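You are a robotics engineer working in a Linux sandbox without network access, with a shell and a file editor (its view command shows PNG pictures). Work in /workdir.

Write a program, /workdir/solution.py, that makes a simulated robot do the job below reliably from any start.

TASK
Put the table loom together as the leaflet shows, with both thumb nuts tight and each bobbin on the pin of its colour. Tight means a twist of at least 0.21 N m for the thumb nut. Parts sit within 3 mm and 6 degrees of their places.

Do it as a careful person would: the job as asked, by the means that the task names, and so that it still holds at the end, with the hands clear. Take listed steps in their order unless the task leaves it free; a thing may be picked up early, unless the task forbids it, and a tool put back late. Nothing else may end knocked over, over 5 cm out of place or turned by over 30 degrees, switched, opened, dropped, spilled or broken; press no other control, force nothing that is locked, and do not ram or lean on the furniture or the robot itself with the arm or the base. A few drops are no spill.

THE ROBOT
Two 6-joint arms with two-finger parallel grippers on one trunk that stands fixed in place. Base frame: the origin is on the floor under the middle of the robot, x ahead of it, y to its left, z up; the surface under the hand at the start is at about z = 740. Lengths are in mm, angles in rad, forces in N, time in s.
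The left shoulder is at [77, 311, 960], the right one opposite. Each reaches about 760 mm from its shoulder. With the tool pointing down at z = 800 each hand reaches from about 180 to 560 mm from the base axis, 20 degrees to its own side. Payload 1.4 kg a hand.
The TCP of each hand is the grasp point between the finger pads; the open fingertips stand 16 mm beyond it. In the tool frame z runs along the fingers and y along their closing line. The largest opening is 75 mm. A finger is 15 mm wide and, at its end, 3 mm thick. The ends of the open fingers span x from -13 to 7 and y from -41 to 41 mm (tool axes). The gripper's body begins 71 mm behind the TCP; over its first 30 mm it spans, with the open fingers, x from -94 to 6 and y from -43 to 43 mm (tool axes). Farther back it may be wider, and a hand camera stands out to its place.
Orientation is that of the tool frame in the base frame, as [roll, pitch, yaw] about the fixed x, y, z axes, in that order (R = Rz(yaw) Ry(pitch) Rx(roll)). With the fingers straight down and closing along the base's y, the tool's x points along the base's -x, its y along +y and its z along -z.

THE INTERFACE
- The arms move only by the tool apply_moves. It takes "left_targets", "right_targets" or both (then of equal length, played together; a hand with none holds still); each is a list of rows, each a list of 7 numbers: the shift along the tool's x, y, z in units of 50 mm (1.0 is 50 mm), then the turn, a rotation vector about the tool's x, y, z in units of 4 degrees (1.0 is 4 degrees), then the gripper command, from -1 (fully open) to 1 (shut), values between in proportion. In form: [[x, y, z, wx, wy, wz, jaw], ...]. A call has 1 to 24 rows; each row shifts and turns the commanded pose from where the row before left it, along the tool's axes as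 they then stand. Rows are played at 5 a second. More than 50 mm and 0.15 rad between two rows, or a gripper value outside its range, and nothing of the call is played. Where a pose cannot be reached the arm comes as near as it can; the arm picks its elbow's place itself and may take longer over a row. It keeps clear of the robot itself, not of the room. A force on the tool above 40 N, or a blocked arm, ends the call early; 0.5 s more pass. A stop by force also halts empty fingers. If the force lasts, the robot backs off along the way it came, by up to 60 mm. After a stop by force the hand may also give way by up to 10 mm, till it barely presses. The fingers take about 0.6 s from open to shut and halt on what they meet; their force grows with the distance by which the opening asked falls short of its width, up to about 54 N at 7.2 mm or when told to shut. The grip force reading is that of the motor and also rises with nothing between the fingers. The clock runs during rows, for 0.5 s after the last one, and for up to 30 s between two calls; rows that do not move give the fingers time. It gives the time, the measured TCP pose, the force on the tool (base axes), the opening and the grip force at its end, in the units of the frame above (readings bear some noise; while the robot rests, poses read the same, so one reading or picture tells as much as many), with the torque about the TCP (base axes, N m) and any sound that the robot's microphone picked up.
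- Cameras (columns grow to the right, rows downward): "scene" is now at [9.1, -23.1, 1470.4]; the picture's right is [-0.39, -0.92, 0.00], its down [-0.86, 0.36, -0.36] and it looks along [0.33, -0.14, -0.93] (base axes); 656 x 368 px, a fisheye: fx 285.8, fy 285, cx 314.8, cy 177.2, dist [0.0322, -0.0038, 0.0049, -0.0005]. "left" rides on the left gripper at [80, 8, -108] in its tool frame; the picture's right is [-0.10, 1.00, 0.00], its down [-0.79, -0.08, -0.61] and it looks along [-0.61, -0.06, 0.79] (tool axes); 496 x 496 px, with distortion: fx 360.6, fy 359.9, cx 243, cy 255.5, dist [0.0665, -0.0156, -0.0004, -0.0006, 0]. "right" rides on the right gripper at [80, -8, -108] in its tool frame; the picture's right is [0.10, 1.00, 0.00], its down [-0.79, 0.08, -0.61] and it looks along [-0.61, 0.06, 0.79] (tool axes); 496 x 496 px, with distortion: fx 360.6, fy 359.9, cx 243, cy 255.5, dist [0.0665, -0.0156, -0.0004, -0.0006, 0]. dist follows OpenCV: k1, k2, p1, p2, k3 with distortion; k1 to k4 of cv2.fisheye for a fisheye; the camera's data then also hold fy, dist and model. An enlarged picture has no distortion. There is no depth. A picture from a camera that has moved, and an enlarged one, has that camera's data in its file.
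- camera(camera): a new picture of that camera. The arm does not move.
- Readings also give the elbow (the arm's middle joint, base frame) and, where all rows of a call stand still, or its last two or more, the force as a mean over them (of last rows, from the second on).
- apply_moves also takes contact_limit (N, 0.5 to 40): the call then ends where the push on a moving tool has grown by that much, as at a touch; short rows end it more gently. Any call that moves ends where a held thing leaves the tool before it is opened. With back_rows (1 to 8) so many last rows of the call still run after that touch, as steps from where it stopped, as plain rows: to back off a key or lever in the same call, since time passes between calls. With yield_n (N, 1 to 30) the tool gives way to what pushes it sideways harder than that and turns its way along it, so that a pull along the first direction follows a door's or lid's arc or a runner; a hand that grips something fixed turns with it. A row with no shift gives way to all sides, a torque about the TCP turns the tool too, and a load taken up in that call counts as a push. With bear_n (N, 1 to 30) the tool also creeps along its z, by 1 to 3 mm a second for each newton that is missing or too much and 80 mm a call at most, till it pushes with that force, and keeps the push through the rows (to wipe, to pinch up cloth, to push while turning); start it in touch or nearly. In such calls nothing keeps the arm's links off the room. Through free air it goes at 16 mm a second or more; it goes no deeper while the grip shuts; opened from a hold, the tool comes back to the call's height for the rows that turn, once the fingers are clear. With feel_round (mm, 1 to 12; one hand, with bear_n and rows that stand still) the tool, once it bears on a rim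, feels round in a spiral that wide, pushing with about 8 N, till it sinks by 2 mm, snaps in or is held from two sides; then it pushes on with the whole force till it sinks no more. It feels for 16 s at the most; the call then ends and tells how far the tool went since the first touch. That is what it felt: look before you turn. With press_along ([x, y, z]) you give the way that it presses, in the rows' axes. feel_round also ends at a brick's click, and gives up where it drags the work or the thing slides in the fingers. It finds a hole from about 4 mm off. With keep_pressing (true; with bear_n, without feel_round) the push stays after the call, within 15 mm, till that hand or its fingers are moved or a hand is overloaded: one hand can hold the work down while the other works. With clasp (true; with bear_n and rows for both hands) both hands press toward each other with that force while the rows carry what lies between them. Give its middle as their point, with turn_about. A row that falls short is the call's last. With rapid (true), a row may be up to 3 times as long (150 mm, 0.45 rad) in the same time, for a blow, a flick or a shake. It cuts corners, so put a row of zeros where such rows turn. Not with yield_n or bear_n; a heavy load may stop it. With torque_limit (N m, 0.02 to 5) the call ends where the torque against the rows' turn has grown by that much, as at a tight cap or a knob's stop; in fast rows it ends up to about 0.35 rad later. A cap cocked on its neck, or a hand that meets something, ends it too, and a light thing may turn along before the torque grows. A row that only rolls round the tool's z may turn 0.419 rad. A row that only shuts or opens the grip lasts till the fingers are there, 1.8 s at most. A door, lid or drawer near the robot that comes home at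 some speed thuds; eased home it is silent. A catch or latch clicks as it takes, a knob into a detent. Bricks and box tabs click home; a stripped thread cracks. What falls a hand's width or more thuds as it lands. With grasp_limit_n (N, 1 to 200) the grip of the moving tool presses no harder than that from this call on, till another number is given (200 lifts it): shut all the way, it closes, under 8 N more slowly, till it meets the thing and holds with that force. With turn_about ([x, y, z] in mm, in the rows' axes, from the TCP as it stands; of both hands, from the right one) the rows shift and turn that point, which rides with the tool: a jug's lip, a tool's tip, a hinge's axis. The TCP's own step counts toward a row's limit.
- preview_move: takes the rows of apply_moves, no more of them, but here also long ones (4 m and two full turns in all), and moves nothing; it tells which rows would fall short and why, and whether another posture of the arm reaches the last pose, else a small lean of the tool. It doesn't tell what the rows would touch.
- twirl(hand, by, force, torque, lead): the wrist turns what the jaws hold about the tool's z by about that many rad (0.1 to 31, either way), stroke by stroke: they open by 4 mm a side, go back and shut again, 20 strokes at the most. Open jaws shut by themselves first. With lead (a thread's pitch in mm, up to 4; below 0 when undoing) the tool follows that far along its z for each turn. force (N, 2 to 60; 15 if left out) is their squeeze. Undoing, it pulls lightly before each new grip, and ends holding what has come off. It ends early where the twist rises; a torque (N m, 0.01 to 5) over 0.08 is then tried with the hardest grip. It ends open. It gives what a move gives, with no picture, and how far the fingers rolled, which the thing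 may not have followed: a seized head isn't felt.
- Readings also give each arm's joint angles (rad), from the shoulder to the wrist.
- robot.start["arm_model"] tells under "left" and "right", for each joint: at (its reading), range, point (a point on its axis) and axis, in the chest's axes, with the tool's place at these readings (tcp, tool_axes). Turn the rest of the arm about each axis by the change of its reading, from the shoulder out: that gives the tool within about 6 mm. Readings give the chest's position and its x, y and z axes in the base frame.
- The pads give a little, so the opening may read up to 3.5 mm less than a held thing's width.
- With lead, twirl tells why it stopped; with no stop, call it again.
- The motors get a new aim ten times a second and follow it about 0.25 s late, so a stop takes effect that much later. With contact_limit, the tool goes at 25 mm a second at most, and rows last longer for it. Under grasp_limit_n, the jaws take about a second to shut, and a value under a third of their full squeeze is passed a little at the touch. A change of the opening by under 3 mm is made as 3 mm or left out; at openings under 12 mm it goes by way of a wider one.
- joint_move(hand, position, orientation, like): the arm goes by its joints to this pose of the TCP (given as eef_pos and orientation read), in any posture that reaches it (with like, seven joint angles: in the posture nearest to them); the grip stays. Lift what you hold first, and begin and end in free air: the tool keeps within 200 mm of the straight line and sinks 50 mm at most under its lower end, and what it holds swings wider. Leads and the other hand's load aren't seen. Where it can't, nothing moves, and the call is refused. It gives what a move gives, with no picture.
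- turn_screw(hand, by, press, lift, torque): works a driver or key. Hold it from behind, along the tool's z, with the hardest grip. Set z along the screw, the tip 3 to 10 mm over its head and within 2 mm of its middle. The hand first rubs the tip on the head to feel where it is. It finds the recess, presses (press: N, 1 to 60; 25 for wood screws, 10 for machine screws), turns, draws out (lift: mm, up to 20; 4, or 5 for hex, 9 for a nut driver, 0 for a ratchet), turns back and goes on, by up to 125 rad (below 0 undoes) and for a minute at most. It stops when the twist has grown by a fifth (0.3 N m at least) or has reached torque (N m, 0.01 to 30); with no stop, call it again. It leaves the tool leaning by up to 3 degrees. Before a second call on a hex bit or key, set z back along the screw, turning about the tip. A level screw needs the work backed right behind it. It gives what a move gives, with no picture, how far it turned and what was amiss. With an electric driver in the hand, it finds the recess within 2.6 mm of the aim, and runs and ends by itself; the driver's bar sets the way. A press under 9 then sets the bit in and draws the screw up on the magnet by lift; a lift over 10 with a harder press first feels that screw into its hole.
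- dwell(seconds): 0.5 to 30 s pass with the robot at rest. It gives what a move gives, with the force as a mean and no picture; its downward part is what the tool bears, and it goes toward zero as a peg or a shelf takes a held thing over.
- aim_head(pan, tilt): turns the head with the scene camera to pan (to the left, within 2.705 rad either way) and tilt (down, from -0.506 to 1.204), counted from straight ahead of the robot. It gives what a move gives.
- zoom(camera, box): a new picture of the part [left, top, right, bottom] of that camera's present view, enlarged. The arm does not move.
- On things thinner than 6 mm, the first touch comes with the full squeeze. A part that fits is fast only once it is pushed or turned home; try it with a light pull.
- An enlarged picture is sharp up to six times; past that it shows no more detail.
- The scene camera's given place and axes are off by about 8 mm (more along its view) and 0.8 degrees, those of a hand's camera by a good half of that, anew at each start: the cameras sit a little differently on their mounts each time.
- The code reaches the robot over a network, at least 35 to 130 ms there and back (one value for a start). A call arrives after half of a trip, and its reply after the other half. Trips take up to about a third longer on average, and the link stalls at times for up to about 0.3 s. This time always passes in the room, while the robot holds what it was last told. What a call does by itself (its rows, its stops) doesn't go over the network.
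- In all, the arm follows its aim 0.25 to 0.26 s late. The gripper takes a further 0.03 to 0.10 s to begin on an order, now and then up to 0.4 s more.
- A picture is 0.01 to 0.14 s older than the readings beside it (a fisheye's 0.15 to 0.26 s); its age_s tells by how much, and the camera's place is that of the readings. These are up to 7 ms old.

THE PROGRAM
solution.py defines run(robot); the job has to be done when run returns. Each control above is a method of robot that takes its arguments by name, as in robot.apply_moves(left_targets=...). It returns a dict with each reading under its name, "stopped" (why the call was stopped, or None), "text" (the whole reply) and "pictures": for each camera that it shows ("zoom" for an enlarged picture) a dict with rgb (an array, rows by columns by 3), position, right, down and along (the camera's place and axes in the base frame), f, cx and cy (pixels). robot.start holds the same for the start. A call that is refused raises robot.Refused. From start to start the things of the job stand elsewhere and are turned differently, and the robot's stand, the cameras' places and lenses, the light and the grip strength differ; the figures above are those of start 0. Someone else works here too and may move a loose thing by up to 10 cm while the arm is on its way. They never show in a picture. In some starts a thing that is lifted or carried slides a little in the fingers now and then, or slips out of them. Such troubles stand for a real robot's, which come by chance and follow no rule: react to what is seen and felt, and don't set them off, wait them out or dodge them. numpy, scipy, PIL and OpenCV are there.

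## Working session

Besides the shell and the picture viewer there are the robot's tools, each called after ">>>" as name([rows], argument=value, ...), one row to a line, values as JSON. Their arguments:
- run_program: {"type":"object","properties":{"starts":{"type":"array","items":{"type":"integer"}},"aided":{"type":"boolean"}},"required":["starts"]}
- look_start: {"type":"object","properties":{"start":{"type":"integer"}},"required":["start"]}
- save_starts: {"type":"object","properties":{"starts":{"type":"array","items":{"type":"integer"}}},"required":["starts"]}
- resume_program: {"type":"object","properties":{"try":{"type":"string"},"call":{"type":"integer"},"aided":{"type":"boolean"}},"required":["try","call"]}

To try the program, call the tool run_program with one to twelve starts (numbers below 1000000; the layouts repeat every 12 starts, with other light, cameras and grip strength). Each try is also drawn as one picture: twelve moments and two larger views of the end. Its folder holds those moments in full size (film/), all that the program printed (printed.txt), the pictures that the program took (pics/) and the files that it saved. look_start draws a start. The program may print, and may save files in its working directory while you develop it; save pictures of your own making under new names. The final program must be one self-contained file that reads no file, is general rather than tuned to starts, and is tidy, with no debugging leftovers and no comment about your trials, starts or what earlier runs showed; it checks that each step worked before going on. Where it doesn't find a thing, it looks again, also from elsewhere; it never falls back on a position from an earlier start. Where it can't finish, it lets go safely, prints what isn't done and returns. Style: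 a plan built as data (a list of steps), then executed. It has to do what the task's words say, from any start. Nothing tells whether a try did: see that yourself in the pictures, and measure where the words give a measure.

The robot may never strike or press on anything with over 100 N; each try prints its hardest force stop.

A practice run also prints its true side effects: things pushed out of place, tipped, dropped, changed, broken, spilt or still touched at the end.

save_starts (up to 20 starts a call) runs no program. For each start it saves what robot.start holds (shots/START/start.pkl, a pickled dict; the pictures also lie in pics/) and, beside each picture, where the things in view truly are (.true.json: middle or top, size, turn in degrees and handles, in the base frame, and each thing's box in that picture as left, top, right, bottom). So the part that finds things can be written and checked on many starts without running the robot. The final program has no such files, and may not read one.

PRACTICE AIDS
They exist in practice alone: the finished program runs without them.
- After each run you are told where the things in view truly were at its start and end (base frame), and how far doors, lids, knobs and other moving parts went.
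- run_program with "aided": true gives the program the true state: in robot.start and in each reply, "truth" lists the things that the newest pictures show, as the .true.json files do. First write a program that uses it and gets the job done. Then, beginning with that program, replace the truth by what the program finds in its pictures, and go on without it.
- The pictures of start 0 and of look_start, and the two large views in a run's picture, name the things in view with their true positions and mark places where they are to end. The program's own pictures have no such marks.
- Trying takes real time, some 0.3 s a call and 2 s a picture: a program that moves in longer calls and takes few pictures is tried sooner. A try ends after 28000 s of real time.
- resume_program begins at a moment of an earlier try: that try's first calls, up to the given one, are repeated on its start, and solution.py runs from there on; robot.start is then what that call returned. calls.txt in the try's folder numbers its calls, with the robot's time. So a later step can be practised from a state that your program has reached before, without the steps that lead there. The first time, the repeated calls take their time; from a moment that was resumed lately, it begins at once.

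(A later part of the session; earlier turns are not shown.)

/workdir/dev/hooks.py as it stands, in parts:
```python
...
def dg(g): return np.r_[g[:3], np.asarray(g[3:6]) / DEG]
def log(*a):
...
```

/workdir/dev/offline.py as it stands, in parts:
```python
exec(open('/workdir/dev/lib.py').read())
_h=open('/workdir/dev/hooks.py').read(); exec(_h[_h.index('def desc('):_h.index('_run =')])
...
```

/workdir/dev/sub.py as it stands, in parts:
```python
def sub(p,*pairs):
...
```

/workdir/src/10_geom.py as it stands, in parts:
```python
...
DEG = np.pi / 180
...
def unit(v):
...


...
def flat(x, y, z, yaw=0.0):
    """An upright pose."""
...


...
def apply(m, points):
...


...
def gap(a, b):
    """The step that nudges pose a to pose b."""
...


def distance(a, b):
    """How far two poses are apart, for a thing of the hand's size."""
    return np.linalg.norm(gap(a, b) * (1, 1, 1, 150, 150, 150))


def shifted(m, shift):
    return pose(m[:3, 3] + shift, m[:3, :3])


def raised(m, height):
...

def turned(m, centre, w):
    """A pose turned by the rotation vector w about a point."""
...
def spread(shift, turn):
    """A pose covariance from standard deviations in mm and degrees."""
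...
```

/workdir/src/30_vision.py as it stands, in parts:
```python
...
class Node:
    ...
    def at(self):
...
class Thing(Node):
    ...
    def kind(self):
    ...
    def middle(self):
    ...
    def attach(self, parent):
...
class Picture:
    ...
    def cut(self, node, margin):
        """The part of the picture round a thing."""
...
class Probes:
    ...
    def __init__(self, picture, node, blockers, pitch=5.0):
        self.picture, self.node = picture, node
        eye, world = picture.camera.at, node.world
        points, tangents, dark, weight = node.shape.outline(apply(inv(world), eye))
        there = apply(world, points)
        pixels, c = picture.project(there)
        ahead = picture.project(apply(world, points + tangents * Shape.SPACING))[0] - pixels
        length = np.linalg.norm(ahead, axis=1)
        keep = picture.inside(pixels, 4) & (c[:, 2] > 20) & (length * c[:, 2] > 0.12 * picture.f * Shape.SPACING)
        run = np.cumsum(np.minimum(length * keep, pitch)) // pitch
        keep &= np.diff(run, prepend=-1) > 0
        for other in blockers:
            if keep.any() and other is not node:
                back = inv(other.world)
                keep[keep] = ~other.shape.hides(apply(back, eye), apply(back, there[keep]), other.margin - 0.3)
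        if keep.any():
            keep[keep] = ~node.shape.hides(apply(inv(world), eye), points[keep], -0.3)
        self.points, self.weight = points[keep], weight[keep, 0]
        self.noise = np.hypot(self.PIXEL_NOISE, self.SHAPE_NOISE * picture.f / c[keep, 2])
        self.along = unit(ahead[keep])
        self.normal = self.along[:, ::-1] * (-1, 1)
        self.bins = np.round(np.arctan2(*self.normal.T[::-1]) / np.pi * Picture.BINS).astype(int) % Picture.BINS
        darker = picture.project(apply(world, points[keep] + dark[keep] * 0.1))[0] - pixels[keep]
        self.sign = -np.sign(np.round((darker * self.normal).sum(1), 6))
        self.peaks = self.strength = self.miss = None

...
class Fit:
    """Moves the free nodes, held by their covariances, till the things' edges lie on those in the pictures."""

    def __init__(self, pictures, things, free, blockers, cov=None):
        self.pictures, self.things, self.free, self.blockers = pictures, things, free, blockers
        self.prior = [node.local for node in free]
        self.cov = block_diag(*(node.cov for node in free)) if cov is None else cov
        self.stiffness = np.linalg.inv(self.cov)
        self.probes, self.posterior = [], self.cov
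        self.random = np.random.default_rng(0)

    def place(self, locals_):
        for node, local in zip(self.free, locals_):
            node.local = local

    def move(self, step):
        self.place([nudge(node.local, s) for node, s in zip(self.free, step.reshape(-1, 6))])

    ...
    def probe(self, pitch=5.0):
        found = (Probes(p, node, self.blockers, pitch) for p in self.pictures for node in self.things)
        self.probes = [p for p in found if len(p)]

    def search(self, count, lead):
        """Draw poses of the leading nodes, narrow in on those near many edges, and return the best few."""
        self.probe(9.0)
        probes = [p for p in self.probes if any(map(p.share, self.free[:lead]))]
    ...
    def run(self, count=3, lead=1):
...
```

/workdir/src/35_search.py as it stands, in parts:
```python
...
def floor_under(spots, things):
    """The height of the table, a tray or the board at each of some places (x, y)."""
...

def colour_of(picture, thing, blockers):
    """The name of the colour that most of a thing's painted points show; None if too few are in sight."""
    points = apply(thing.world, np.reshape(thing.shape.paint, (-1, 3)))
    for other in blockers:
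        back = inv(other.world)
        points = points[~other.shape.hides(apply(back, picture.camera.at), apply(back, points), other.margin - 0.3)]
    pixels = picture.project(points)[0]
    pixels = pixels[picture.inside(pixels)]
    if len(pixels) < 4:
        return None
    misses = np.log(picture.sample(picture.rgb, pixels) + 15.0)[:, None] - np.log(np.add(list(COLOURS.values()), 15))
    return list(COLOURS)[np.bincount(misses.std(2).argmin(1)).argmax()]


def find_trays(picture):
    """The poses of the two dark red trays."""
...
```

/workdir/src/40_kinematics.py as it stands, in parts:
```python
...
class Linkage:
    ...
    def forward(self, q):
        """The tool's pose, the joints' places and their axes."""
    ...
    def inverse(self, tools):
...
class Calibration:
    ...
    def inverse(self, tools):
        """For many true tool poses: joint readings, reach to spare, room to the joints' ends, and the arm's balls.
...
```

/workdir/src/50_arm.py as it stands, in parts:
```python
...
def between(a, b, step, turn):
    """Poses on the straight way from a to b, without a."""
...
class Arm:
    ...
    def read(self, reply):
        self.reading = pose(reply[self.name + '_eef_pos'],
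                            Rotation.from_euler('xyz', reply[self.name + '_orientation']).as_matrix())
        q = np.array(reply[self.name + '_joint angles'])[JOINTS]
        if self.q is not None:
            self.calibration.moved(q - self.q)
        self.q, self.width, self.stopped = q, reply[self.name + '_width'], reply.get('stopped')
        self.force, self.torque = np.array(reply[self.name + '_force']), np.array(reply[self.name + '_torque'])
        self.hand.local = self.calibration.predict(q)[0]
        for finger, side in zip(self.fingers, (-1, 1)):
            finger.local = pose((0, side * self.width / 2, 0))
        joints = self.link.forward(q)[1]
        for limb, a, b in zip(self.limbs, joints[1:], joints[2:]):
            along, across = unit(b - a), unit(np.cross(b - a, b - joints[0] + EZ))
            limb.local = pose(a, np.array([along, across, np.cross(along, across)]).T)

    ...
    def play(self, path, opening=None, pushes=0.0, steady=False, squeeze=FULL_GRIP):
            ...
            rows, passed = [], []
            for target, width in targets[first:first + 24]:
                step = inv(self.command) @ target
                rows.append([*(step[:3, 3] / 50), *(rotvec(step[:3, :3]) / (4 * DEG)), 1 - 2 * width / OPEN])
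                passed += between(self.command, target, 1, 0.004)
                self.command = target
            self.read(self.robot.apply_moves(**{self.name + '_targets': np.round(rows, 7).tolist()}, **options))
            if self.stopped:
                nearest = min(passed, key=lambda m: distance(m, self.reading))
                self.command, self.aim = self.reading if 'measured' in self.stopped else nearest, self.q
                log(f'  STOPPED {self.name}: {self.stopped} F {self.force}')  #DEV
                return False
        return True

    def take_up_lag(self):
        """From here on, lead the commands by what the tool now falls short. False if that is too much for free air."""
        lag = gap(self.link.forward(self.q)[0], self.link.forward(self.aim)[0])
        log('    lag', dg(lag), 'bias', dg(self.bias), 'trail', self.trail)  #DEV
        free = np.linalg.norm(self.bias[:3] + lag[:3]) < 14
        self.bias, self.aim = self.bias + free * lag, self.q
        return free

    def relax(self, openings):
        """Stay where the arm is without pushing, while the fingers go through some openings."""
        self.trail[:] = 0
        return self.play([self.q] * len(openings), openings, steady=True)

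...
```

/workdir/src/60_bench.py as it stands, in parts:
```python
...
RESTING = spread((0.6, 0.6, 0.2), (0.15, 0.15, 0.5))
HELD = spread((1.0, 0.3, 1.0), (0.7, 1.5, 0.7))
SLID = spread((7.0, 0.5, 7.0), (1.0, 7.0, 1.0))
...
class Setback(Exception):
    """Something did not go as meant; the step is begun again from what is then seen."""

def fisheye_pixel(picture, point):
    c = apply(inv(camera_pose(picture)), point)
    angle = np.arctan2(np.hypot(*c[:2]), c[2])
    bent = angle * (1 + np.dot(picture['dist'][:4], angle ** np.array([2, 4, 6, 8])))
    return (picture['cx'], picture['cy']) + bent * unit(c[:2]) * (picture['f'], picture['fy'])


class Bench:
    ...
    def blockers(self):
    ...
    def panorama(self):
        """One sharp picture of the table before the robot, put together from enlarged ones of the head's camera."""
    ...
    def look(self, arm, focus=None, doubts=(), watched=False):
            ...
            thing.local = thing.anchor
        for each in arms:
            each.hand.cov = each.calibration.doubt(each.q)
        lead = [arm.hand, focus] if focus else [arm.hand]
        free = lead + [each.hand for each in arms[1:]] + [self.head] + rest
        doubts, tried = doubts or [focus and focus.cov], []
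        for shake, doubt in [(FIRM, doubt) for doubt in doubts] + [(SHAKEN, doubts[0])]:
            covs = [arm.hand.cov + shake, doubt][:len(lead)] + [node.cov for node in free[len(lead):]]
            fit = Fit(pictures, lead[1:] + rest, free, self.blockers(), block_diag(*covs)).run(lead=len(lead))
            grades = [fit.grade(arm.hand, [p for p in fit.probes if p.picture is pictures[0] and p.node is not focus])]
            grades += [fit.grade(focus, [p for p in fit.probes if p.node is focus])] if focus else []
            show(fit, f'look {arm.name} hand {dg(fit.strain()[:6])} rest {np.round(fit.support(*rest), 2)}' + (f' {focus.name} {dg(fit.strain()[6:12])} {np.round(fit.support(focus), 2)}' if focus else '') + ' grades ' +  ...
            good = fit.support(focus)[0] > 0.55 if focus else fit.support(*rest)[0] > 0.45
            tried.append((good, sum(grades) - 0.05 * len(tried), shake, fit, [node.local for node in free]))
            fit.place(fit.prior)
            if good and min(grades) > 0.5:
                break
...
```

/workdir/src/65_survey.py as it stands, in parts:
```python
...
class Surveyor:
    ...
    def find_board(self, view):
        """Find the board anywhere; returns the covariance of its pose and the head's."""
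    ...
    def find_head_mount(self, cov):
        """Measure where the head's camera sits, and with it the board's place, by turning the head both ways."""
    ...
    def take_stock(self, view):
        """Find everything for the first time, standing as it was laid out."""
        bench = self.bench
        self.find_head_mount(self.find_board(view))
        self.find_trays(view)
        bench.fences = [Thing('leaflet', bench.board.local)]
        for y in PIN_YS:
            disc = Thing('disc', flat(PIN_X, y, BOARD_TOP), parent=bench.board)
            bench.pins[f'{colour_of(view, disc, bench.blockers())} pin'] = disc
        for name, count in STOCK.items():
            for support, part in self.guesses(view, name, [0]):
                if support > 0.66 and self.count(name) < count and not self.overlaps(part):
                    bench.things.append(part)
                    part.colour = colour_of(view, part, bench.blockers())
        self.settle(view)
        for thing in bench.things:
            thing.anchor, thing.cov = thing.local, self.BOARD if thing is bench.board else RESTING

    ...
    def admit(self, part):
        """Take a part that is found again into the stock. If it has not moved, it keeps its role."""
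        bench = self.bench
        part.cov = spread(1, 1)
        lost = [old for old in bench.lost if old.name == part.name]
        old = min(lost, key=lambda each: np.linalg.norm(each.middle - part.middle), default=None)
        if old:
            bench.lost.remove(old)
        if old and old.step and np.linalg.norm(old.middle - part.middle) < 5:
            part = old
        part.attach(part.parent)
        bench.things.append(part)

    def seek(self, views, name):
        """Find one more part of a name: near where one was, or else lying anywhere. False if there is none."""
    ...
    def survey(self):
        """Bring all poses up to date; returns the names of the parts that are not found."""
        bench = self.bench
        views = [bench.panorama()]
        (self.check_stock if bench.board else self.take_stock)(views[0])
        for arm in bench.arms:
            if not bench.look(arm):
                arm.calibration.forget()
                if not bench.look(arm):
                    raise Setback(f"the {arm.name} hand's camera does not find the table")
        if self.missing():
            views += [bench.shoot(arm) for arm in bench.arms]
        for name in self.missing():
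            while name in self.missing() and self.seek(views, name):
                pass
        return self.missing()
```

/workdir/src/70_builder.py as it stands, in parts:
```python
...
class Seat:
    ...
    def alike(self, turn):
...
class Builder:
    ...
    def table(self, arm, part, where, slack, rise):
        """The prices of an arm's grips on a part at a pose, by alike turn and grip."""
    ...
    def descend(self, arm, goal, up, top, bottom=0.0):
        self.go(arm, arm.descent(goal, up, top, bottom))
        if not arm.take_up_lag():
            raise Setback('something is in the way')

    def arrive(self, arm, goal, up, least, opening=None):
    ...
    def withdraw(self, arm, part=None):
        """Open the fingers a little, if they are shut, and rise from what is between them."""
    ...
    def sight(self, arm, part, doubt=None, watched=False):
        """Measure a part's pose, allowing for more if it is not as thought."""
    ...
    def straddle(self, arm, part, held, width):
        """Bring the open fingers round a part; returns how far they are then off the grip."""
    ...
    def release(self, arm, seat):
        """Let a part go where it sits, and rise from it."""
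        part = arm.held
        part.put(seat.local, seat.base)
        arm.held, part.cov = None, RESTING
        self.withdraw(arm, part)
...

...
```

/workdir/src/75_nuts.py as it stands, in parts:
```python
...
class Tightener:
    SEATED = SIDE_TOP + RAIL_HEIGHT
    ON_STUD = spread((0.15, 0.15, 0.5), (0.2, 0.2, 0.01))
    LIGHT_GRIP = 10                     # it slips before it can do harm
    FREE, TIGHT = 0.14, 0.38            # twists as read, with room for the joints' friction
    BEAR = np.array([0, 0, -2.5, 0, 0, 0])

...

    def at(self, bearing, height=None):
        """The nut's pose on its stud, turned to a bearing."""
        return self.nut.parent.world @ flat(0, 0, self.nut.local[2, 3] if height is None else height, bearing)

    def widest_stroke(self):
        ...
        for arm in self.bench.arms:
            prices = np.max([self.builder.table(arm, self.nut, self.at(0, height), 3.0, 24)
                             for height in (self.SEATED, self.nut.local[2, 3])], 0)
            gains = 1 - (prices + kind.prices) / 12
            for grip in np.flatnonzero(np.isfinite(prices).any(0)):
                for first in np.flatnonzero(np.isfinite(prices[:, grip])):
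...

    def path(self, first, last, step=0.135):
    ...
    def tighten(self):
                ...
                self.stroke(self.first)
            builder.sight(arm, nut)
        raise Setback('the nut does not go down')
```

>>> resume_program(try="029_start45", call=558, aided=true)

```text
start 45: the program ran to its end; ended at 914 s after 3 calls; force stops 0; side effects: loom rail0 is still touched; picture: runs/030_start45/film.png
truly, at the start (base frame, mm): loom side middle [560.0, 395.0, 797.0], turned -90.0 degrees; top rail middle [560.0, 295.0, 750.0], turned -90.0 degrees; loom side middle [560.0, 345.0, 797.0], turned -90.0 degrees; top rail middle [560.0, 245.0, 750.0], turned -90.0 degrees; kilim roller middle [591.0, -235.0, 760.0], turned -90.0 degrees; warp roller middle [654.0, -235.0, 760.0], turned -90.0 degrees; slatted heddle middle [560.0, 195.0, 803.0], turned 0.0 degrees; weaving comb middle [490.0, -325.0, 790.0], turned 0.0 degrees; red bobbin middle [526.0, -267.0, 766.0], turned -90.0 degrees; blue bobbin middle [526.0, -143.0, 766.0], turned -90.0 degrees; yellow bobbin middle [513.0, -210.0, 766.0], turned 85.0 degrees; thumb nut middle [464.0, -175.0, 751.0], turned 90.0 degrees; thumb nut middle [464.0, -240.0, 751.0], turned 90.0 degrees; red frame tray middle [560.0, 295.0, 747.0], turned -90.0 degrees; orange napkin middle [619.0, -467.0, 758.0], its own corners [[627.0, -448.0, 741.0], [721.0, -493.0, 741.0], [531.0, -457.0, 780.0], [483.0, -453.0, 741.0]], 22% lying open; red yarn tray middle [560.0, -235.0, 747.0], turned -90.0 degrees
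truly, at the end (base frame, mm): loom side middle [610.0, 105.0, 801.0], turned -90.0 degrees; top rail middle [610.0, 105.0, 838.0], turned -90.0 degrees; loom side middle [610.0, -45.0, 801.0], turned -90.0 degrees; top rail middle [609.0, -46.0, 838.0], turned -90.0 degrees; kilim roller middle [550.0, 31.0, 818.0], turned -90.0 degrees; warp roller middle [670.0, 31.0, 818.0], turned -90.0 degrees; slatted heddle middle [610.0, 30.0, 807.0], turned -90.0 degrees; weaving comb middle [491.0, -325.0, 790.0], turned 0.0 degrees; red bobbin middle [526.0, -268.0, 766.0], turned -90.0 degrees; blue bobbin middle [526.0, -143.0, 766.0], turned -90.0 degrees; yellow bobbin middle [514.0, -211.0, 766.0], turned 85.0 degrees; thumb nut middle [610.0, -45.0, 851.0], turned 132.0 degrees; thumb nut middle [610.0, 105.0, 855.0], turned 21.0 degrees; loom board middle [585.0, 30.0, 766.0], turned -90.0 degrees; red frame tray middle [560.0, 295.0, 747.0], turned -90.0 degrees; loom leaflet middle [831.0, 67.0, 873.0], turned -93.0 degrees
```

```bash
cd /workdir; cat runs/030_start45/trace.txt | cut -c1-400
```

```text
[  0    0s] clock: 911.1
left_eef_pos: [608.8, 114.7, 851.5]
left_orientation: [3.129, 1.424, 1.578]
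left_force: [4.2, 1.5, 0.4]
left_torque: [-0.08, -0.01, -0.02]
left_width: 40.3
left_finger_force: 0.1
left_joint angles: [0.051, 1.243, 0.0, 0.801, 0.661, 0.162, -1.133]
left_elbow: [329.9, 286.0, 1045.1]
left hand out of reach, approached as far as the arm can: row 11 (row 11: the arm can't take that pose from this posture; short by 20.0 mm and 0.105 rad)
right_eef_pos: [415.8, -349.5, 1030.1]
right_orientation: [-3.098, 0.683, -2.27]
right_force: [0.0, 0.4, 0.1]
right_torque: [-0.01, 0.0, 0.02]
right_width: 74.4
right_finger_force: 0.1
right_joint angles: [-0.314, 0.096, 0.0, 1.581, 1.121, 0.967, -1.061]
right_elbow: [103.1, -314.0, 1222.9]
left joints allow a turn about the tool's z of: [0.873, -0.349]
chest position: [0.0, -0.1, 960.0]
chest axes: [[1.0, 0.0, 0.0], [0.0, 1.0, 0.0], [0.0, 0.0, 1.0]]
head pan, tilt: [0.0, 0.949]
[  1    2s] clock: 912.3
left_eef_pos: [608.9, 115.2, 851.0]
left_orientation: [3.131, 1.424, 1.58]
left_force: [1.5, 0.2, 1.1]
left_mean force: [1.81, 0.69, 1.12]
left_torque: [0.0, -0.01, -0.01]
left_width: 40.3
left_finger_force: 0.1
left_joint angles: [0.049, 1.244, 0.0, 0.801, 0.661, 0.162, -1.133]
left_elbow: [329.8, 287.0, 1045.1]
right_eef_pos: [415.8, -349.6, 1030.1]
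right_orientation: [-3.098, 0.683, -2.27]
right_force: [0.6, 0.6, -0.1]
right_mean force: [0.02, 0.01, 0.01]
right_torque: [-0.02, -0.02, 0.03]
right_width: 74.4
right_finger_force: 0.0
right_joint angles: [-0.314, 0.096, 0.0, 1.581, 1.121, 0.967, -1.061]
right_elbow: [103.1, -314.0, 1222.9]
left joints allow a turn about the tool's z of: [0.873, -0.349]
chest position: [0.0, -0.1, 960.0]
chest axes: [[1.0, 0.0, 0.0], [0.0, 1.0, 0.0], [0.0, 0.0, 1.0]]
head pan, tilt: [0.0, 0.949]
[  2    4s] clock: 913.4
left_eef_pos: [608.8, 115.2, 851.0]
left_orientation: [3.133, 1.424, 1.581]
left_force: [2.4, 1.4, 0.4]
left_mean force: [1.78, 0.63, 1.11]
left_torque: [-0.03, -0.05, 0.03]
left_width: 40.3
left_finger_force: 0.0
left_joint angles: [0.049, 1.244, 0.0, 0.801, 0.661, 0.162, -1.133]
left_elbow: [329.8, 287.0, 1045.1]
right_eef_pos: [415.8, -349.6, 1030.1]
right_orientation: [-3.098, 0.683, -2.27]
right_force: [-0.1, -0.5, 0.4]
right_mean force: [0.3, -0.13, 0.14]
right_torque: [-0.02, -0.04, 0.02]
right_width: 74.4
right_finger_force: 0.0
right_joint angles: [-0.314, 0.096, 0.0, 1.581, 1.121, 0.967, -1.061]
right_elbow: [103.1, -314.0, 1222.9]
left joints allow a turn about the tool's z of: [0.873, -0.349]
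chest position: [0.0, -0.1, 960.0]
chest axes: [[1.0, 0.0, 0.0], [0.0, 1.0, 0.0], [0.0, 0.0, 1.0]]
head pan, tilt: [0.0, 0.949]
[  3    5s] every row is in reach
[  3    5s] end; robot time 5 cpu 1 clock None
```

```bash
cd /workdir; for d in runs/029_start*; do echo -n "$d: "; grep -m1 -o "survey.*" $d/trace.txt | grep -o "hed [0-9.]*" | tr '\n' ' '; grep -m2 -o "heddle \[.*grades.*" $d/trace.txt | sed -E 's/ +/ /g' | cut -c1-80 | tr '\n' '|'; echo; done; grep -h "examine" runs/029_start*/trace.txt | sed -E 's/ +/ /g' | cut -c1-200 | head -50
```

```text
runs/029_start36: hed 0.72 heddle [-0.6 -0.5 0. 0. 0. 0.5] [ 1. 89.] grades 0.76 0.97|heddle [-0. -0.1 0. -0. 0. 0.1] [ 1. 125.] grades 0.66 0.95|
runs/029_start37: hed 0.74 heddle [ 0.2 -0.7 0. -0. 0. 0.7] [ 1. 101.] grades 0.75 0.92|heddle [-0. 0. 0. -0.1 -0. -0. ] [ 1. 134.] grades 0.66 0.98|
runs/029_start38: hed 0.78 heddle [ 0.1 0. 0. -0. 0. 0.1] [ 0.9 96. ] grades 0.78 0.91|heddle [ 0.1 0. -0. -0. 0. -0. ] [ 0.9 133. ] grades 0.68 0.92|
runs/029_start39: hed 0.85 heddle [ 0.3 0. 0. -0. 0. 0. ] [ 1. 92.] grades 0.70 0.96|heddle [ 0. 0.3 0. -0. 0. -0.2] [ 1. 131.] grades 0.71 0.96|
runs/029_start40: 
runs/029_start41: hed 0.95 heddle [-0.1 -0. 0. -0. 0. 0. ] [ 0.9 84. ] grades 0.69 0.93|heddle [-0.1 0.1 0. 0. -0. -0. ] [ 1. 119.] grades 0.61 0.96|
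runs/029_start42: hed 0.73 heddle [ 0.6 -0.1 -0. -0. 0. 0.1] [ 0.9 104. ] grades 0.76 0.87|heddle [-0. 0.2 0. -0. 0. -0.2] [ 1. 137.] grades 0.66 0.97|
runs/029_start43: hed 0.79 heddle [ 1. -0.9 0. 0. 0. 1. ] [ 0.9 86. ] grades 0.80 0.54|heddle [ 0.1 0.2 -0. -0. 0. -0.1] [ 1. 117.] grades 0.64 0.76|
runs/029_start44: hed 0.75 heddle [ 1. -0.4 0. -0. 0. 0.7] [ 0.9 111.9] grades 0.73 0.77|heddle [-0. 0.1 0. -0. 0. -0.1] [ 1. 134.] grades 0.82 0.69|
runs/029_start45: hed 0.76 heddle [ 1.2 -0.1 -0. -0. 0. 0.3] [ 1. 79.] grades 0.74 0.96|heddle [ 0.1 0.1 -0. -0. 0. -0.1] [ 1. 123.] grades 0.71 0.82|
runs/029_start46: hed 0.74 heddle [-0.3 -0.5 0. -0. 0. 0.6] [ 1. 89.] grades 0.85 0.93|heddle [-0. 0.1 0. -0. 0. -0.1] [ 1. 129.] grades 0.87 0.98|
runs/029_start47: hed 0.73 heddle [ 0.2 -0.5 0. -0. 0. 0.8] [ 1. 133.2] grades 0.76 0.87|heddle [ 0. 0. 0. -0. 0. -0.] [ 0.9 143. ] grades 0.80 0.78|
[ 74 320s] p022 examine roller 0.72/544 at [ 648.1 -322.9 760.9] lean 1 moved [-1.8 0.4 0.7 -0.1 -0.5 -0.1] overlap False truth-est [-0.1 -0.1 -0.9]* tilt 4
[ 76 325s] p023 examine rail 0.74/545 at [561.1 193.9 749.6] lean 3 moved [ 0.8 -2.8 -0.6 -3.2 0.2 -0.1] overlap False truth-est [-1.1 1.1 0.4]* tilt 0
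[ 78 329s] p024 examine rail 0.72/584 at [561. 143.9 749.6] lean 3 moved [ 0.6 -2.2 -0.6 -2.7 0.2 -0.1] overlap False truth-est [-1. 1.1 0.4]* tilt 0
[ 80 332s] p025 examine comb 0.76/332 at [ 484.8 -412.2 790.5] lean 1 moved [ 0.9 -2.4 0.5 -0.7 -0.1 0.4] overlap False truth-est [-1.8 1.2 -0.5]* tilt 0
[ 82 338s] p026 examine bobbin 0.76/260 at [ 521.8 -355.4 766.7] lean 1 moved [ 0.8 -1.8 0.6 -0.3 -0.4 -0.2] overlap False truth-est [-2.8 2.4 -0.7]* tilt 0
[ 84 342s] p027 examine bobbin 0.72/388 at [ 520.9 -291.6 767.2] lean 0 moved [-0.6 0.2 1.3 -0.2 0.3 1.6] overlap False truth-est [-0.9 0.6 -1.2]* tilt 0
[ 86 346s] p028 examine nut 0.78/206 at [ 466.8 -329.5 752.7] lean 1 moved [ 7.9 -3.7 1.8 -0.5 -0.2 0. ] overlap False truth-est [-8.8 3.5 -1.7]* tilt 0
[135 483s] p041 examine comb 0.73/304 at [ 484. -411.1 789.2] lean 0 moved [-0.8 1.4 -1. 1.2 0.3 0.8] overlap False truth-est [-1. 0.1 0.8]* tilt 0
[137 487s] p042 examine bobbin 0.78/226 at [ 521.1 -354.3 767. ] lean 1 moved [-0.9 0.7 0.3 -0.1 -0.2 -1.5] overlap False truth-est [-2.1 1.3 -1. ]* tilt 0
[139 490s] p043 examine nut 0.87/206 at [ 458.6 -325.5 752. ] lean 1 moved [-7.9 3.8 -0.5 0.3 -1. -0. ] overlap False truth-est [-0.6 -0.5 -1. ]* tilt 0
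[316 1112s] p087 examine bobbin 0.49/326 at [ 509.8 -332.8 780.7] lean 1 moved [ 3.1 -6.4 13.5 0.9 0.6 -3.3] overlap False truth-est [ 10.2 -38.2 -14.7]* tilt 0
[318 1130s] p088 examine bobbin 0.82/401 at [ 554.8 -299.4 767.2] lean 0 moved [-1.2 0.7 1.6 -0. 0.1 1. ] overlap False truth-est [ 1.2 1.4 -1.2]* tilt 0
[320 1133s] p089 examine bobbin 0.80/404 at [ 554.7 -299.4 767.2] lean 0 moved [-0.9 0.5 1.1 -0. 0.1 -1.3] overlap False truth-est [ 1.3 1.4 -1.2]* tilt 0
[322 1138s] p090 examine bobbin 0.78/403 at [ 554.7 -299.4 767.2] lean 0 moved [-0.4 0.3 0.7 -0.1 -0. 1.9] overlap False truth-est [ 1.3 1.4 -1.2]* tilt 0
[256 913s] p075 examine rail 0.82/582 at [536.9 265. 751.2] lean 2 moved [-22.5 21.8 1.1 2.1 0.1 -0.6] overlap False truth-est [ 1.1 2. -1.2]* tilt 0
[ 99 401s] p030 examine side 0.80/834 at [550.1 237.3 797.5] lean 0 moved [ -7.9 1.9 -34. 0.1 5.8 -0.4] overlap False truth-est [-1.1 -0.3 -0.5]* tilt 0
[228 800s] p063 examine nut 0.95/330 at [ 459. -174.3 751.7] lean 0 moved [ 6.3 0.2 0.6 -0.2 -0.3 0.3] overlap False truth-est [ 2. 1.3 -0.7]* tilt 0
[230 806s] p064 examine nut 0.86/210 at [ 457.3 -239.4 751.8] lean 0 moved [5.6 0.2 0.7 0.1 0.2 0.1] overlap False truth-est [ 2.7 0.4 -0.8]* tilt 0
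[224 805s] p064 examine nut 0.88/207 at [ 473.9 -242.5 751.6] lean 1 moved [10.5 -3.6 0.5 0.3 0.6 0.3] overlap False truth-est [ 1.1 -1.5 -0.6]* tilt 0
[226 809s] p065 examine nut 0.90/371 at [ 473.7 -171.6 751.7] lean 1 moved [10.2 2.4 0.6 0. 0.8 -0.1] overlap False truth-est [ 1.3 -1.4 -0.7]* tilt 0
[588 2184s] p156 examine side 0.50/587 at [610.9 108.5 813.7] lean 3 moved [ 0.1 -0.1 12.6 -2.8 2.2 0.7] overlap False truth-est [ 1.1 -1.5 -0.7]* tilt 3
[590 2200s] p157 examine side 0.52/284 at [651.7 26.6 778.5] lean 84 moved [ 0.3 1. 2.8 6. 4.2 -0.4] overlap False truth-est [-41.7 -71.6 22.5]* tilt 0
[592 2201s] p158 examine side 0.40/410 at [652.8 63.1 773.5] lean 89 moved [-1.7 -0.3 2.2 -0.6 -0.3 -0.2] overlap False truth-est [-40.8 43.9 39.5]* tilt 3
[594 2203s] p159 examine side 0.34/596 at [567.2 110.1 827.6] lean 3 moved [ 2.5 17.3 12.7 0.3 3.4 7.2] overlap False truth-est [ 44.8 -3.1 -14.6]* tilt 3
[596 2205s] p160 examine side 0.53/572 at [611.5 108.8 826.9] lean 2 moved [-1.2 1.9 12. 1. 2. -0.5] overlap False truth-est [ 0.5 -1.8 -13.9]* tilt 3
[598 2207s] p161 examine heddle 0.73/319 at [610.5 34.5 810.8] lean 5 moved [-0.8 -0.4 4.8 -3.7 2.8 -0.2] overlap False truth-est [ 1.5 -1.5 -0.8]* tilt 4
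[600 2209s] p162 examine roller 0.88/189 at [669.7 32.4 824.3] lean 40 moved [ 1.6 1. 6.6 3.7 0.5 -1.2] overlap False truth-est [ 2.3 -1.4 -0.3]* tilt 25
[602 2210s] p163 examine roller 0.88/313 at [550.2 32.5 826.4] lean 6 moved [ 1.8 1.1 8.9 5.6 2.4 -0.9] overlap False truth-est [ 1.8 -1.5 -0.4]* tilt 10
[604 2212s] p164 examine rail 0.72/345 at [611.7 107.9 852. ] lean 2 moved [ 2.5 2.4 14. -1.6 2.1 0.3] overlap True truth-est [ 2.3 0.1 -1. ]* tilt 3
[606 2221s] p165 examine rail 0.41/260 at [534.8 177.6 747.5] lean 110 moved [-2.4 0.2 0.4 20.1 1. 0.9] overlap True truth-est [ 79.2 -69.6 103.5]* tilt 3
[608 2224s] p166 examine rail 0.28/463 at [706.2 519.2 758.5] lean 84 moved [ -3.3 -0.5 8.7 -14.8 3.4 -4.4] overlap False truth-est [ -92.2 -411.2 92.5]* tilt 3
[610 2226s] p167 examine rail 0.55/270 at [ 581.5 -114.3 749.2] lean 96 moved [ 3.4 -2.9 -2.9 5.6 -0.2 -0. ] overlap False truth-est [28.5 68.3 88.8]* tilt 0
[612 2228s] p168 examine nut 0.96/165 at [611.8 110.1 868.6] lean 3 moved [ 2.8 3.9 13.3 -2.6 2.4 1.9] overlap True truth-est [ 2.2 -1.1 -0.6]* tilt 3
[614 2237s] p169 examine nut 0.33/304 at [659.2 461.3 747.7] lean 6 moved [ 3.5 3.7 0.2 3.1 5.6 -0.1] overlap False truth-est [ -45.2 -352.3 120.3]* tilt 3
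[616 2239s] p170 examine nut 0.41/273 at [672.3 462.1 737. ] lean 5 moved [ -1.8 -0.8 -10.4 -4.7 -2.1 -0. ] overlap True truth-est [ -58.3 -353.1 131. ]* tilt 3
[618 2241s] p171 examine nut 0.37/352 at [660.3 457.7 753.7] lean 175 moved [-1. -4.8 6. -0.8 5.3 -0. ] overlap False truth-est [ -46.3 -348.7 114.3]* tilt 3
[620 2243s] p172 examine nut 0.42/55 at [ 537.7 -410.3 747.3] lean 4 moved [-0.3 -0.1 -0.2 0.8 4.1 0. ] overlap False truth-est [ 72.3 365.3 103.7]* tilt 0
[622 2248s] p173 examine nut 0.31/343 at [631.6 553.3 740.5] lean 13 moved [ 4.2 4.3 -6.9 12.9 -3.3 -0.1] overlap True truth-est [ -17.6 -444.3 127.5]* tilt 3
[624 2250s] p174 examine nut 0.38/229 at [567.1 415.7 749.1] lean 93 moved [-0.2 1.9 -8.3 2.9 -0.5 8.2] overlap True truth-est [ 46.9 -306.7 118.9]* tilt 3
[626 2252s] p175 examine nut 0.45/226 at [575.2 415.8 748.9] lean 93 moved [-6.1 2.1 -8.4 3.1 -0.6 8.3] overlap True truth-est [ 38.8 -306.8 119.1]* tilt 3
[628 2254s] p176 examine nut 0.46/301 at [540.6 415.4 758.4] lean 94 moved [ 8.7 1.6 1.2 3.7 -0.5 8.5] overlap False truth-est [ 73.4 -306.4 109.6]* tilt 3
[630 2260s] p177 examine nut 0.42/261 at [512.1 333.5 754.4] lean 163 moved [ -3.2 -6.7 2.8 -17.1 -1.2 -0. ] overlap False truth-est [ 101.9 -224.5 113.6]* tilt 3
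[632 2262s] p178 examine nut 0.42/385 at [567. 463.6 752. ] lean 81 moved [-11.6 -6.4 -3.1 8.5 2.1 -2.3] overlap False truth-est [ 47. -354.6 116. ]* tilt 3
[634 2264s] p179 examine nut 0.37/196 at [509.9 346.4 747. ] lean 1 moved [ 0.8 8.4 -4.1 -1. -1. -0. ] overlap False truth-est [ 104.1 -237.4 121. ]* tilt 3
[636 2265s] p180 examine nut 0.39/266 at [510. 326.5 758. ] lean 166 moved [ 0.4 3.4 6.7 -13.9 -3. -0.1] overlap False truth-est [ 104. -217.5 110. ]* tilt 3
[653 2284s] p187 examine side 0.60/453 at [610.5 107.8 814.3] lean 3 moved [ -1. -3.6 -12.6 -2.9 0.1 0. ] overlap False truth-est [ 1.5 -0.8 -1.3]* tilt 3
[655 2287s] p188 examine rail 0.57/285 at [ 581. -114.2 748.9] lean 97 moved [-0.3 0.1 0. 0.9 -0. 0. ] overlap False truth-est [29. 68.2 89.1]* tilt 0
[657 2289s] p189 examine nut 0.98/176 at [612. 110.1 868.5] lean 3 moved [ 3. 3.9 13.3 -2.8 2.1 -0.8] overlap False truth-est [ 2. -1.1 -0.5]* tilt 3
[682 2320s] p195 examine side 0.68/660 at [610.6 107.9 814.2] lean 3 moved [ 0.1 -0.1 0.2 -0.2 -0.1 0. ] overlap False truth-est [ 1.4 -0.9 -1.2]* tilt 3
[684 2323s] p196 examine rail 0.48/252 at [ 586.8 -105. 739.1] lean 92 moved [ 5.8 9.2 -10.3 -4.2 0. -0.1] overlap True truth-est [23.2 59. 98.9]* tilt 0
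```

```bash
cd /workdir && cat > /tmp/ed.py <<'E'
import sys; sys.path.insert(0,'/workdir/dev')
from sub import *
# arm
sub('src/50_arm.py',("""        self.q, self.width, self.stopped = q, reply[self.name + '_width'], reply.get('stopped')
""","""        short = (line for line in reply.get('text', '').splitlines() if 'out of reach' in line)
        self.q, self.width, self.stopped = q, reply[self.name + '_width'], reply.get('stopped') or next(short, None)
"""),
("""                nearest = min(passed, key=lambda m: distance(m, self.reading))
                self.command, self.aim = self.reading if 'measured' in self.stopped else nearest, self.q
""","""                self.command, self.aim = min(passed, key=lambda m: distance(m, self.reading)), self.q
                if 'measured' in self.stopped or 'out of reach' in self.stopped:
                    self.command, self.bias = self.reading, np.zeros(6)
"""))
between('src/50_arm.py',"    def take_up_lag(self):","    def relax(",'''    def take_up_lag(self, most=13.0, share=1.0):
        """From here on, lead the commands by what the tool now falls short. False if that is too much for free air."""
        lag = gap(self.link.forward(self.q)[0], self.link.forward(self.aim)[0])
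        log('    lag', dg(lag), 'bias', dg(self.bias), 'trail', self.trail)  #DEV
        if length(lag) > most or length(self.bias + lag) > 25:
            self.aim = self.q
            return False
        self.bias, self.aim = self.bias + share * lag, self.aim + share * (self.q - self.aim)
        return True

''')
between('src/10_geom.py',"def distance(a, b):","def shifted(",'''def length(step):
    """How far a step moves a thing of the hand's size."""
    return np.linalg.norm(step * (1, 1, 1, 150, 150, 150))


def distance(a, b):
    return length(gap(a, b))


''')
# vision
sub('src/30_vision.py',("""        self.noise = np.hypot(self.PIXEL_NOISE, self.SHAPE_NOISE * picture.f / c[keep, 2])
""","""        self.scale = picture.f / c[keep, 2]
        self.noise = np.hypot(self.PIXEL_NOISE, self.SHAPE_NOISE * self.scale)
"""),
('''    """Moves the free nodes, held by their covariances, till the things' edges lie on those in the pictures."""

    def __init__(self, pictures, things, free, blockers, cov=None):
        self.pictures, self.things, self.free, self.blockers = pictures, things, free, blockers
''','''    """Moves the free nodes, held by their covariances, till the things' edges lie on those in the pictures.

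    Landmarks count the less, the more pixels their own doubt makes.
    """

    def __init__(self, pictures, things, free, blockers, cov=None, landmarks=()):
        self.pictures, self.things, self.free, self.blockers = pictures, things, free, blockers
        self.landmarks = landmarks
'''),
("""        self.probes = [p for p in found if len(p)]
""","""        self.probes = [p for p in found if len(p)]
        for p in self.probes:
            if p.node in self.landmarks:
                p.weight = p.weight / (1 + p.node.cov[0, 0] * (p.scale / 3) ** 2)
"""))
sub('src/60_bench.py',("block_diag(*covs)).run(lead=len(lead))","block_diag(*covs), rest).run(lead=len(lead))"),
("""HELD = spread(""","""ROLLING = spread((1.5, 1.5, 0.2), (0.15, 0.15, 1.0))
HELD = spread("""),
("""def fisheye_pixel(""",'''def at_rest(thing):
    """The doubt about the pose of a thing that has been left alone."""
    return ROLLING if thing.name == 'roller' else RESTING


def fisheye_pixel('''))
sub('src/70_builder.py',("arm.held, part.cov = None, RESTING","arm.held, part.cov = None, at_rest(part)"))
# survey
sub('src/65_survey.py',("""        self.find_head_mount(self.find_board(view))
        self.find_trays(view)
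""","""        Fit([view.cut(bench.board, 40)], [bench.board], [bench.head], bench.blockers()).run()
        self.find_trays(view)
"""),("self.BOARD if thing is bench.board else RESTING","self.BOARD if thing is bench.board else at_rest(thing)"),
("""        views = [bench.panorama()]
        (self.check_stock if bench.board else self.take_stock)(views[0])
""","""        if not bench.board:
            self.find_head_mount(self.find_board(bench.panorama()))
        views = [bench.panorama()]
        (self.check_stock if bench.pins else self.take_stock)(views[0])
"""),
("""        if old and old.step and np.linalg.norm(old.middle - part.middle) < 5:
            part = old
        part.attach(part.parent)
""","""        if old and old.step and np.linalg.norm(old.middle - part.middle) < 5:
            part = old
        else:
            part.local = grounded(part, bench.things)
        part.attach(part.parent)
"""))
sub('src/35_search.py',("""def colour_of(""",'''def grounded(part, things):
    """A part's pose; if it nearly lies on a floor, with its nearly level axes made level and set down there."""
    place = part.world
    for i in (0, 1, 2, 0, 1):
        axis = place[:3, i]
        if abs(axis[2]) < np.sin(6 * DEG):
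            place = turned(place, part.middle, np.cross(axis, unit(axis * (1, 1, 0))))
    drop = apply(place, part.shape.corners)[:, 2].min() - floor_under(part.middle[None, :2], things)[0]
    return raised(place, -drop) if abs(drop) < 2.5 else part.world


def colour_of('''))
# nuts
sub('src/75_nuts.py',("spread((0.15, 0.15, 0.5), (0.2, 0.2, 0.01))","spread(0.5, (0.2, 0.2, 0.01))"),
("""    BEAR = np.array""","""    SPARE, ROOM = 21, 0.21              # the reach and the joints' way that a stroke leaves unused
    BEAR = np.array"""),
("""        return self.nut.parent.world @ flat(0, 0, self.nut.local[2, 3] if height is None else height, bearing)
""","""        x, y, z = self.nut.local[:3, 3]
        return self.nut.parent.world @ flat(x, y, z if height is None else height, bearing)
"""),
("""            prices = np.max([self.builder.table(arm, self.nut, self.at(0, height), 3.0, 24)
                             for height in (self.SEATED, self.nut.local[2, 3])], 0)
            gains = 1 - (prices + kind.prices) / 12
""","""            prices = np.max([self.builder.table(arm, self.nut, self.at(0, height), self.builder.PICK_SLACK, 24)
                             for height in (self.SEATED, self.nut.local[2, 3])], 0)
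            spare, room = arm.calibration.inverse((self.at(0) @ kind.alike[:, None] @ kind.grips).reshape(-1, 4, 4))[1:3]
            gains = 1 - (prices + kind.prices) / 12 - ((spare < self.SPARE) | (room < self.ROOM)).reshape(count, -1)
"""),
("""        if not arm.take_up_lag():
            raise Setback('something is in the way')
""","""        if not arm.take_up_lag(most=4.5, share=0.5):
            log('  stroke lagged')  #DEV
            self.builder.withdraw(arm, self.nut)
            self.builder.straddle(arm, self.nut, self.grip, self.width)
"""),
("builder.sight(arm, nut)","builder.sight(arm, nut, watched=True)"))
E
python3 /tmp/ed.py; grep -n "length" src/* | grep -v "lengths" | head -30
```

```text
src/10_geom.py:75:def length(step):
src/10_geom.py:81:    return length(gap(a, b))
src/20_shape.py:19:        length = np.linalg.norm(b - a)
src/20_shape.py:20:        along = (b - a) / length
src/20_shape.py:21:        trim = min(trim, length / 3)
src/20_shape.py:22:        for s in np.linspace(trim, length - trim, max(1, round((length - 2 * trim) / self.SPACING) + 1)):
src/20_shape.py:121:        length = np.linalg.norm(rays, axis=1)
src/20_shape.py:122:        nearest = np.clip(rays @ (self.middle - eye) / length ** 2, 0, 1)
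src/30_vision.py:127:        length = np.linalg.norm(ahead, axis=1)
src/30_vision.py:128:        keep = picture.inside(pixels, 4) & (c[:, 2] > 20) & (length * c[:, 2] > 0.12 * picture.f * Shape.SPACING)
src/30_vision.py:129:        run = np.cumsum(np.minimum(length * keep, pitch)) // pitch
src/40_kinematics.py:38:def limb_shape(length):
src/40_kinematics.py:40:    s.lathe((0, 0, 0), EX, [(-35, 45), (length + 35, 45)], bare=(0,))
src/50_arm.py:122:        if length(lag) > most or length(self.bias + lag) > 25:
```

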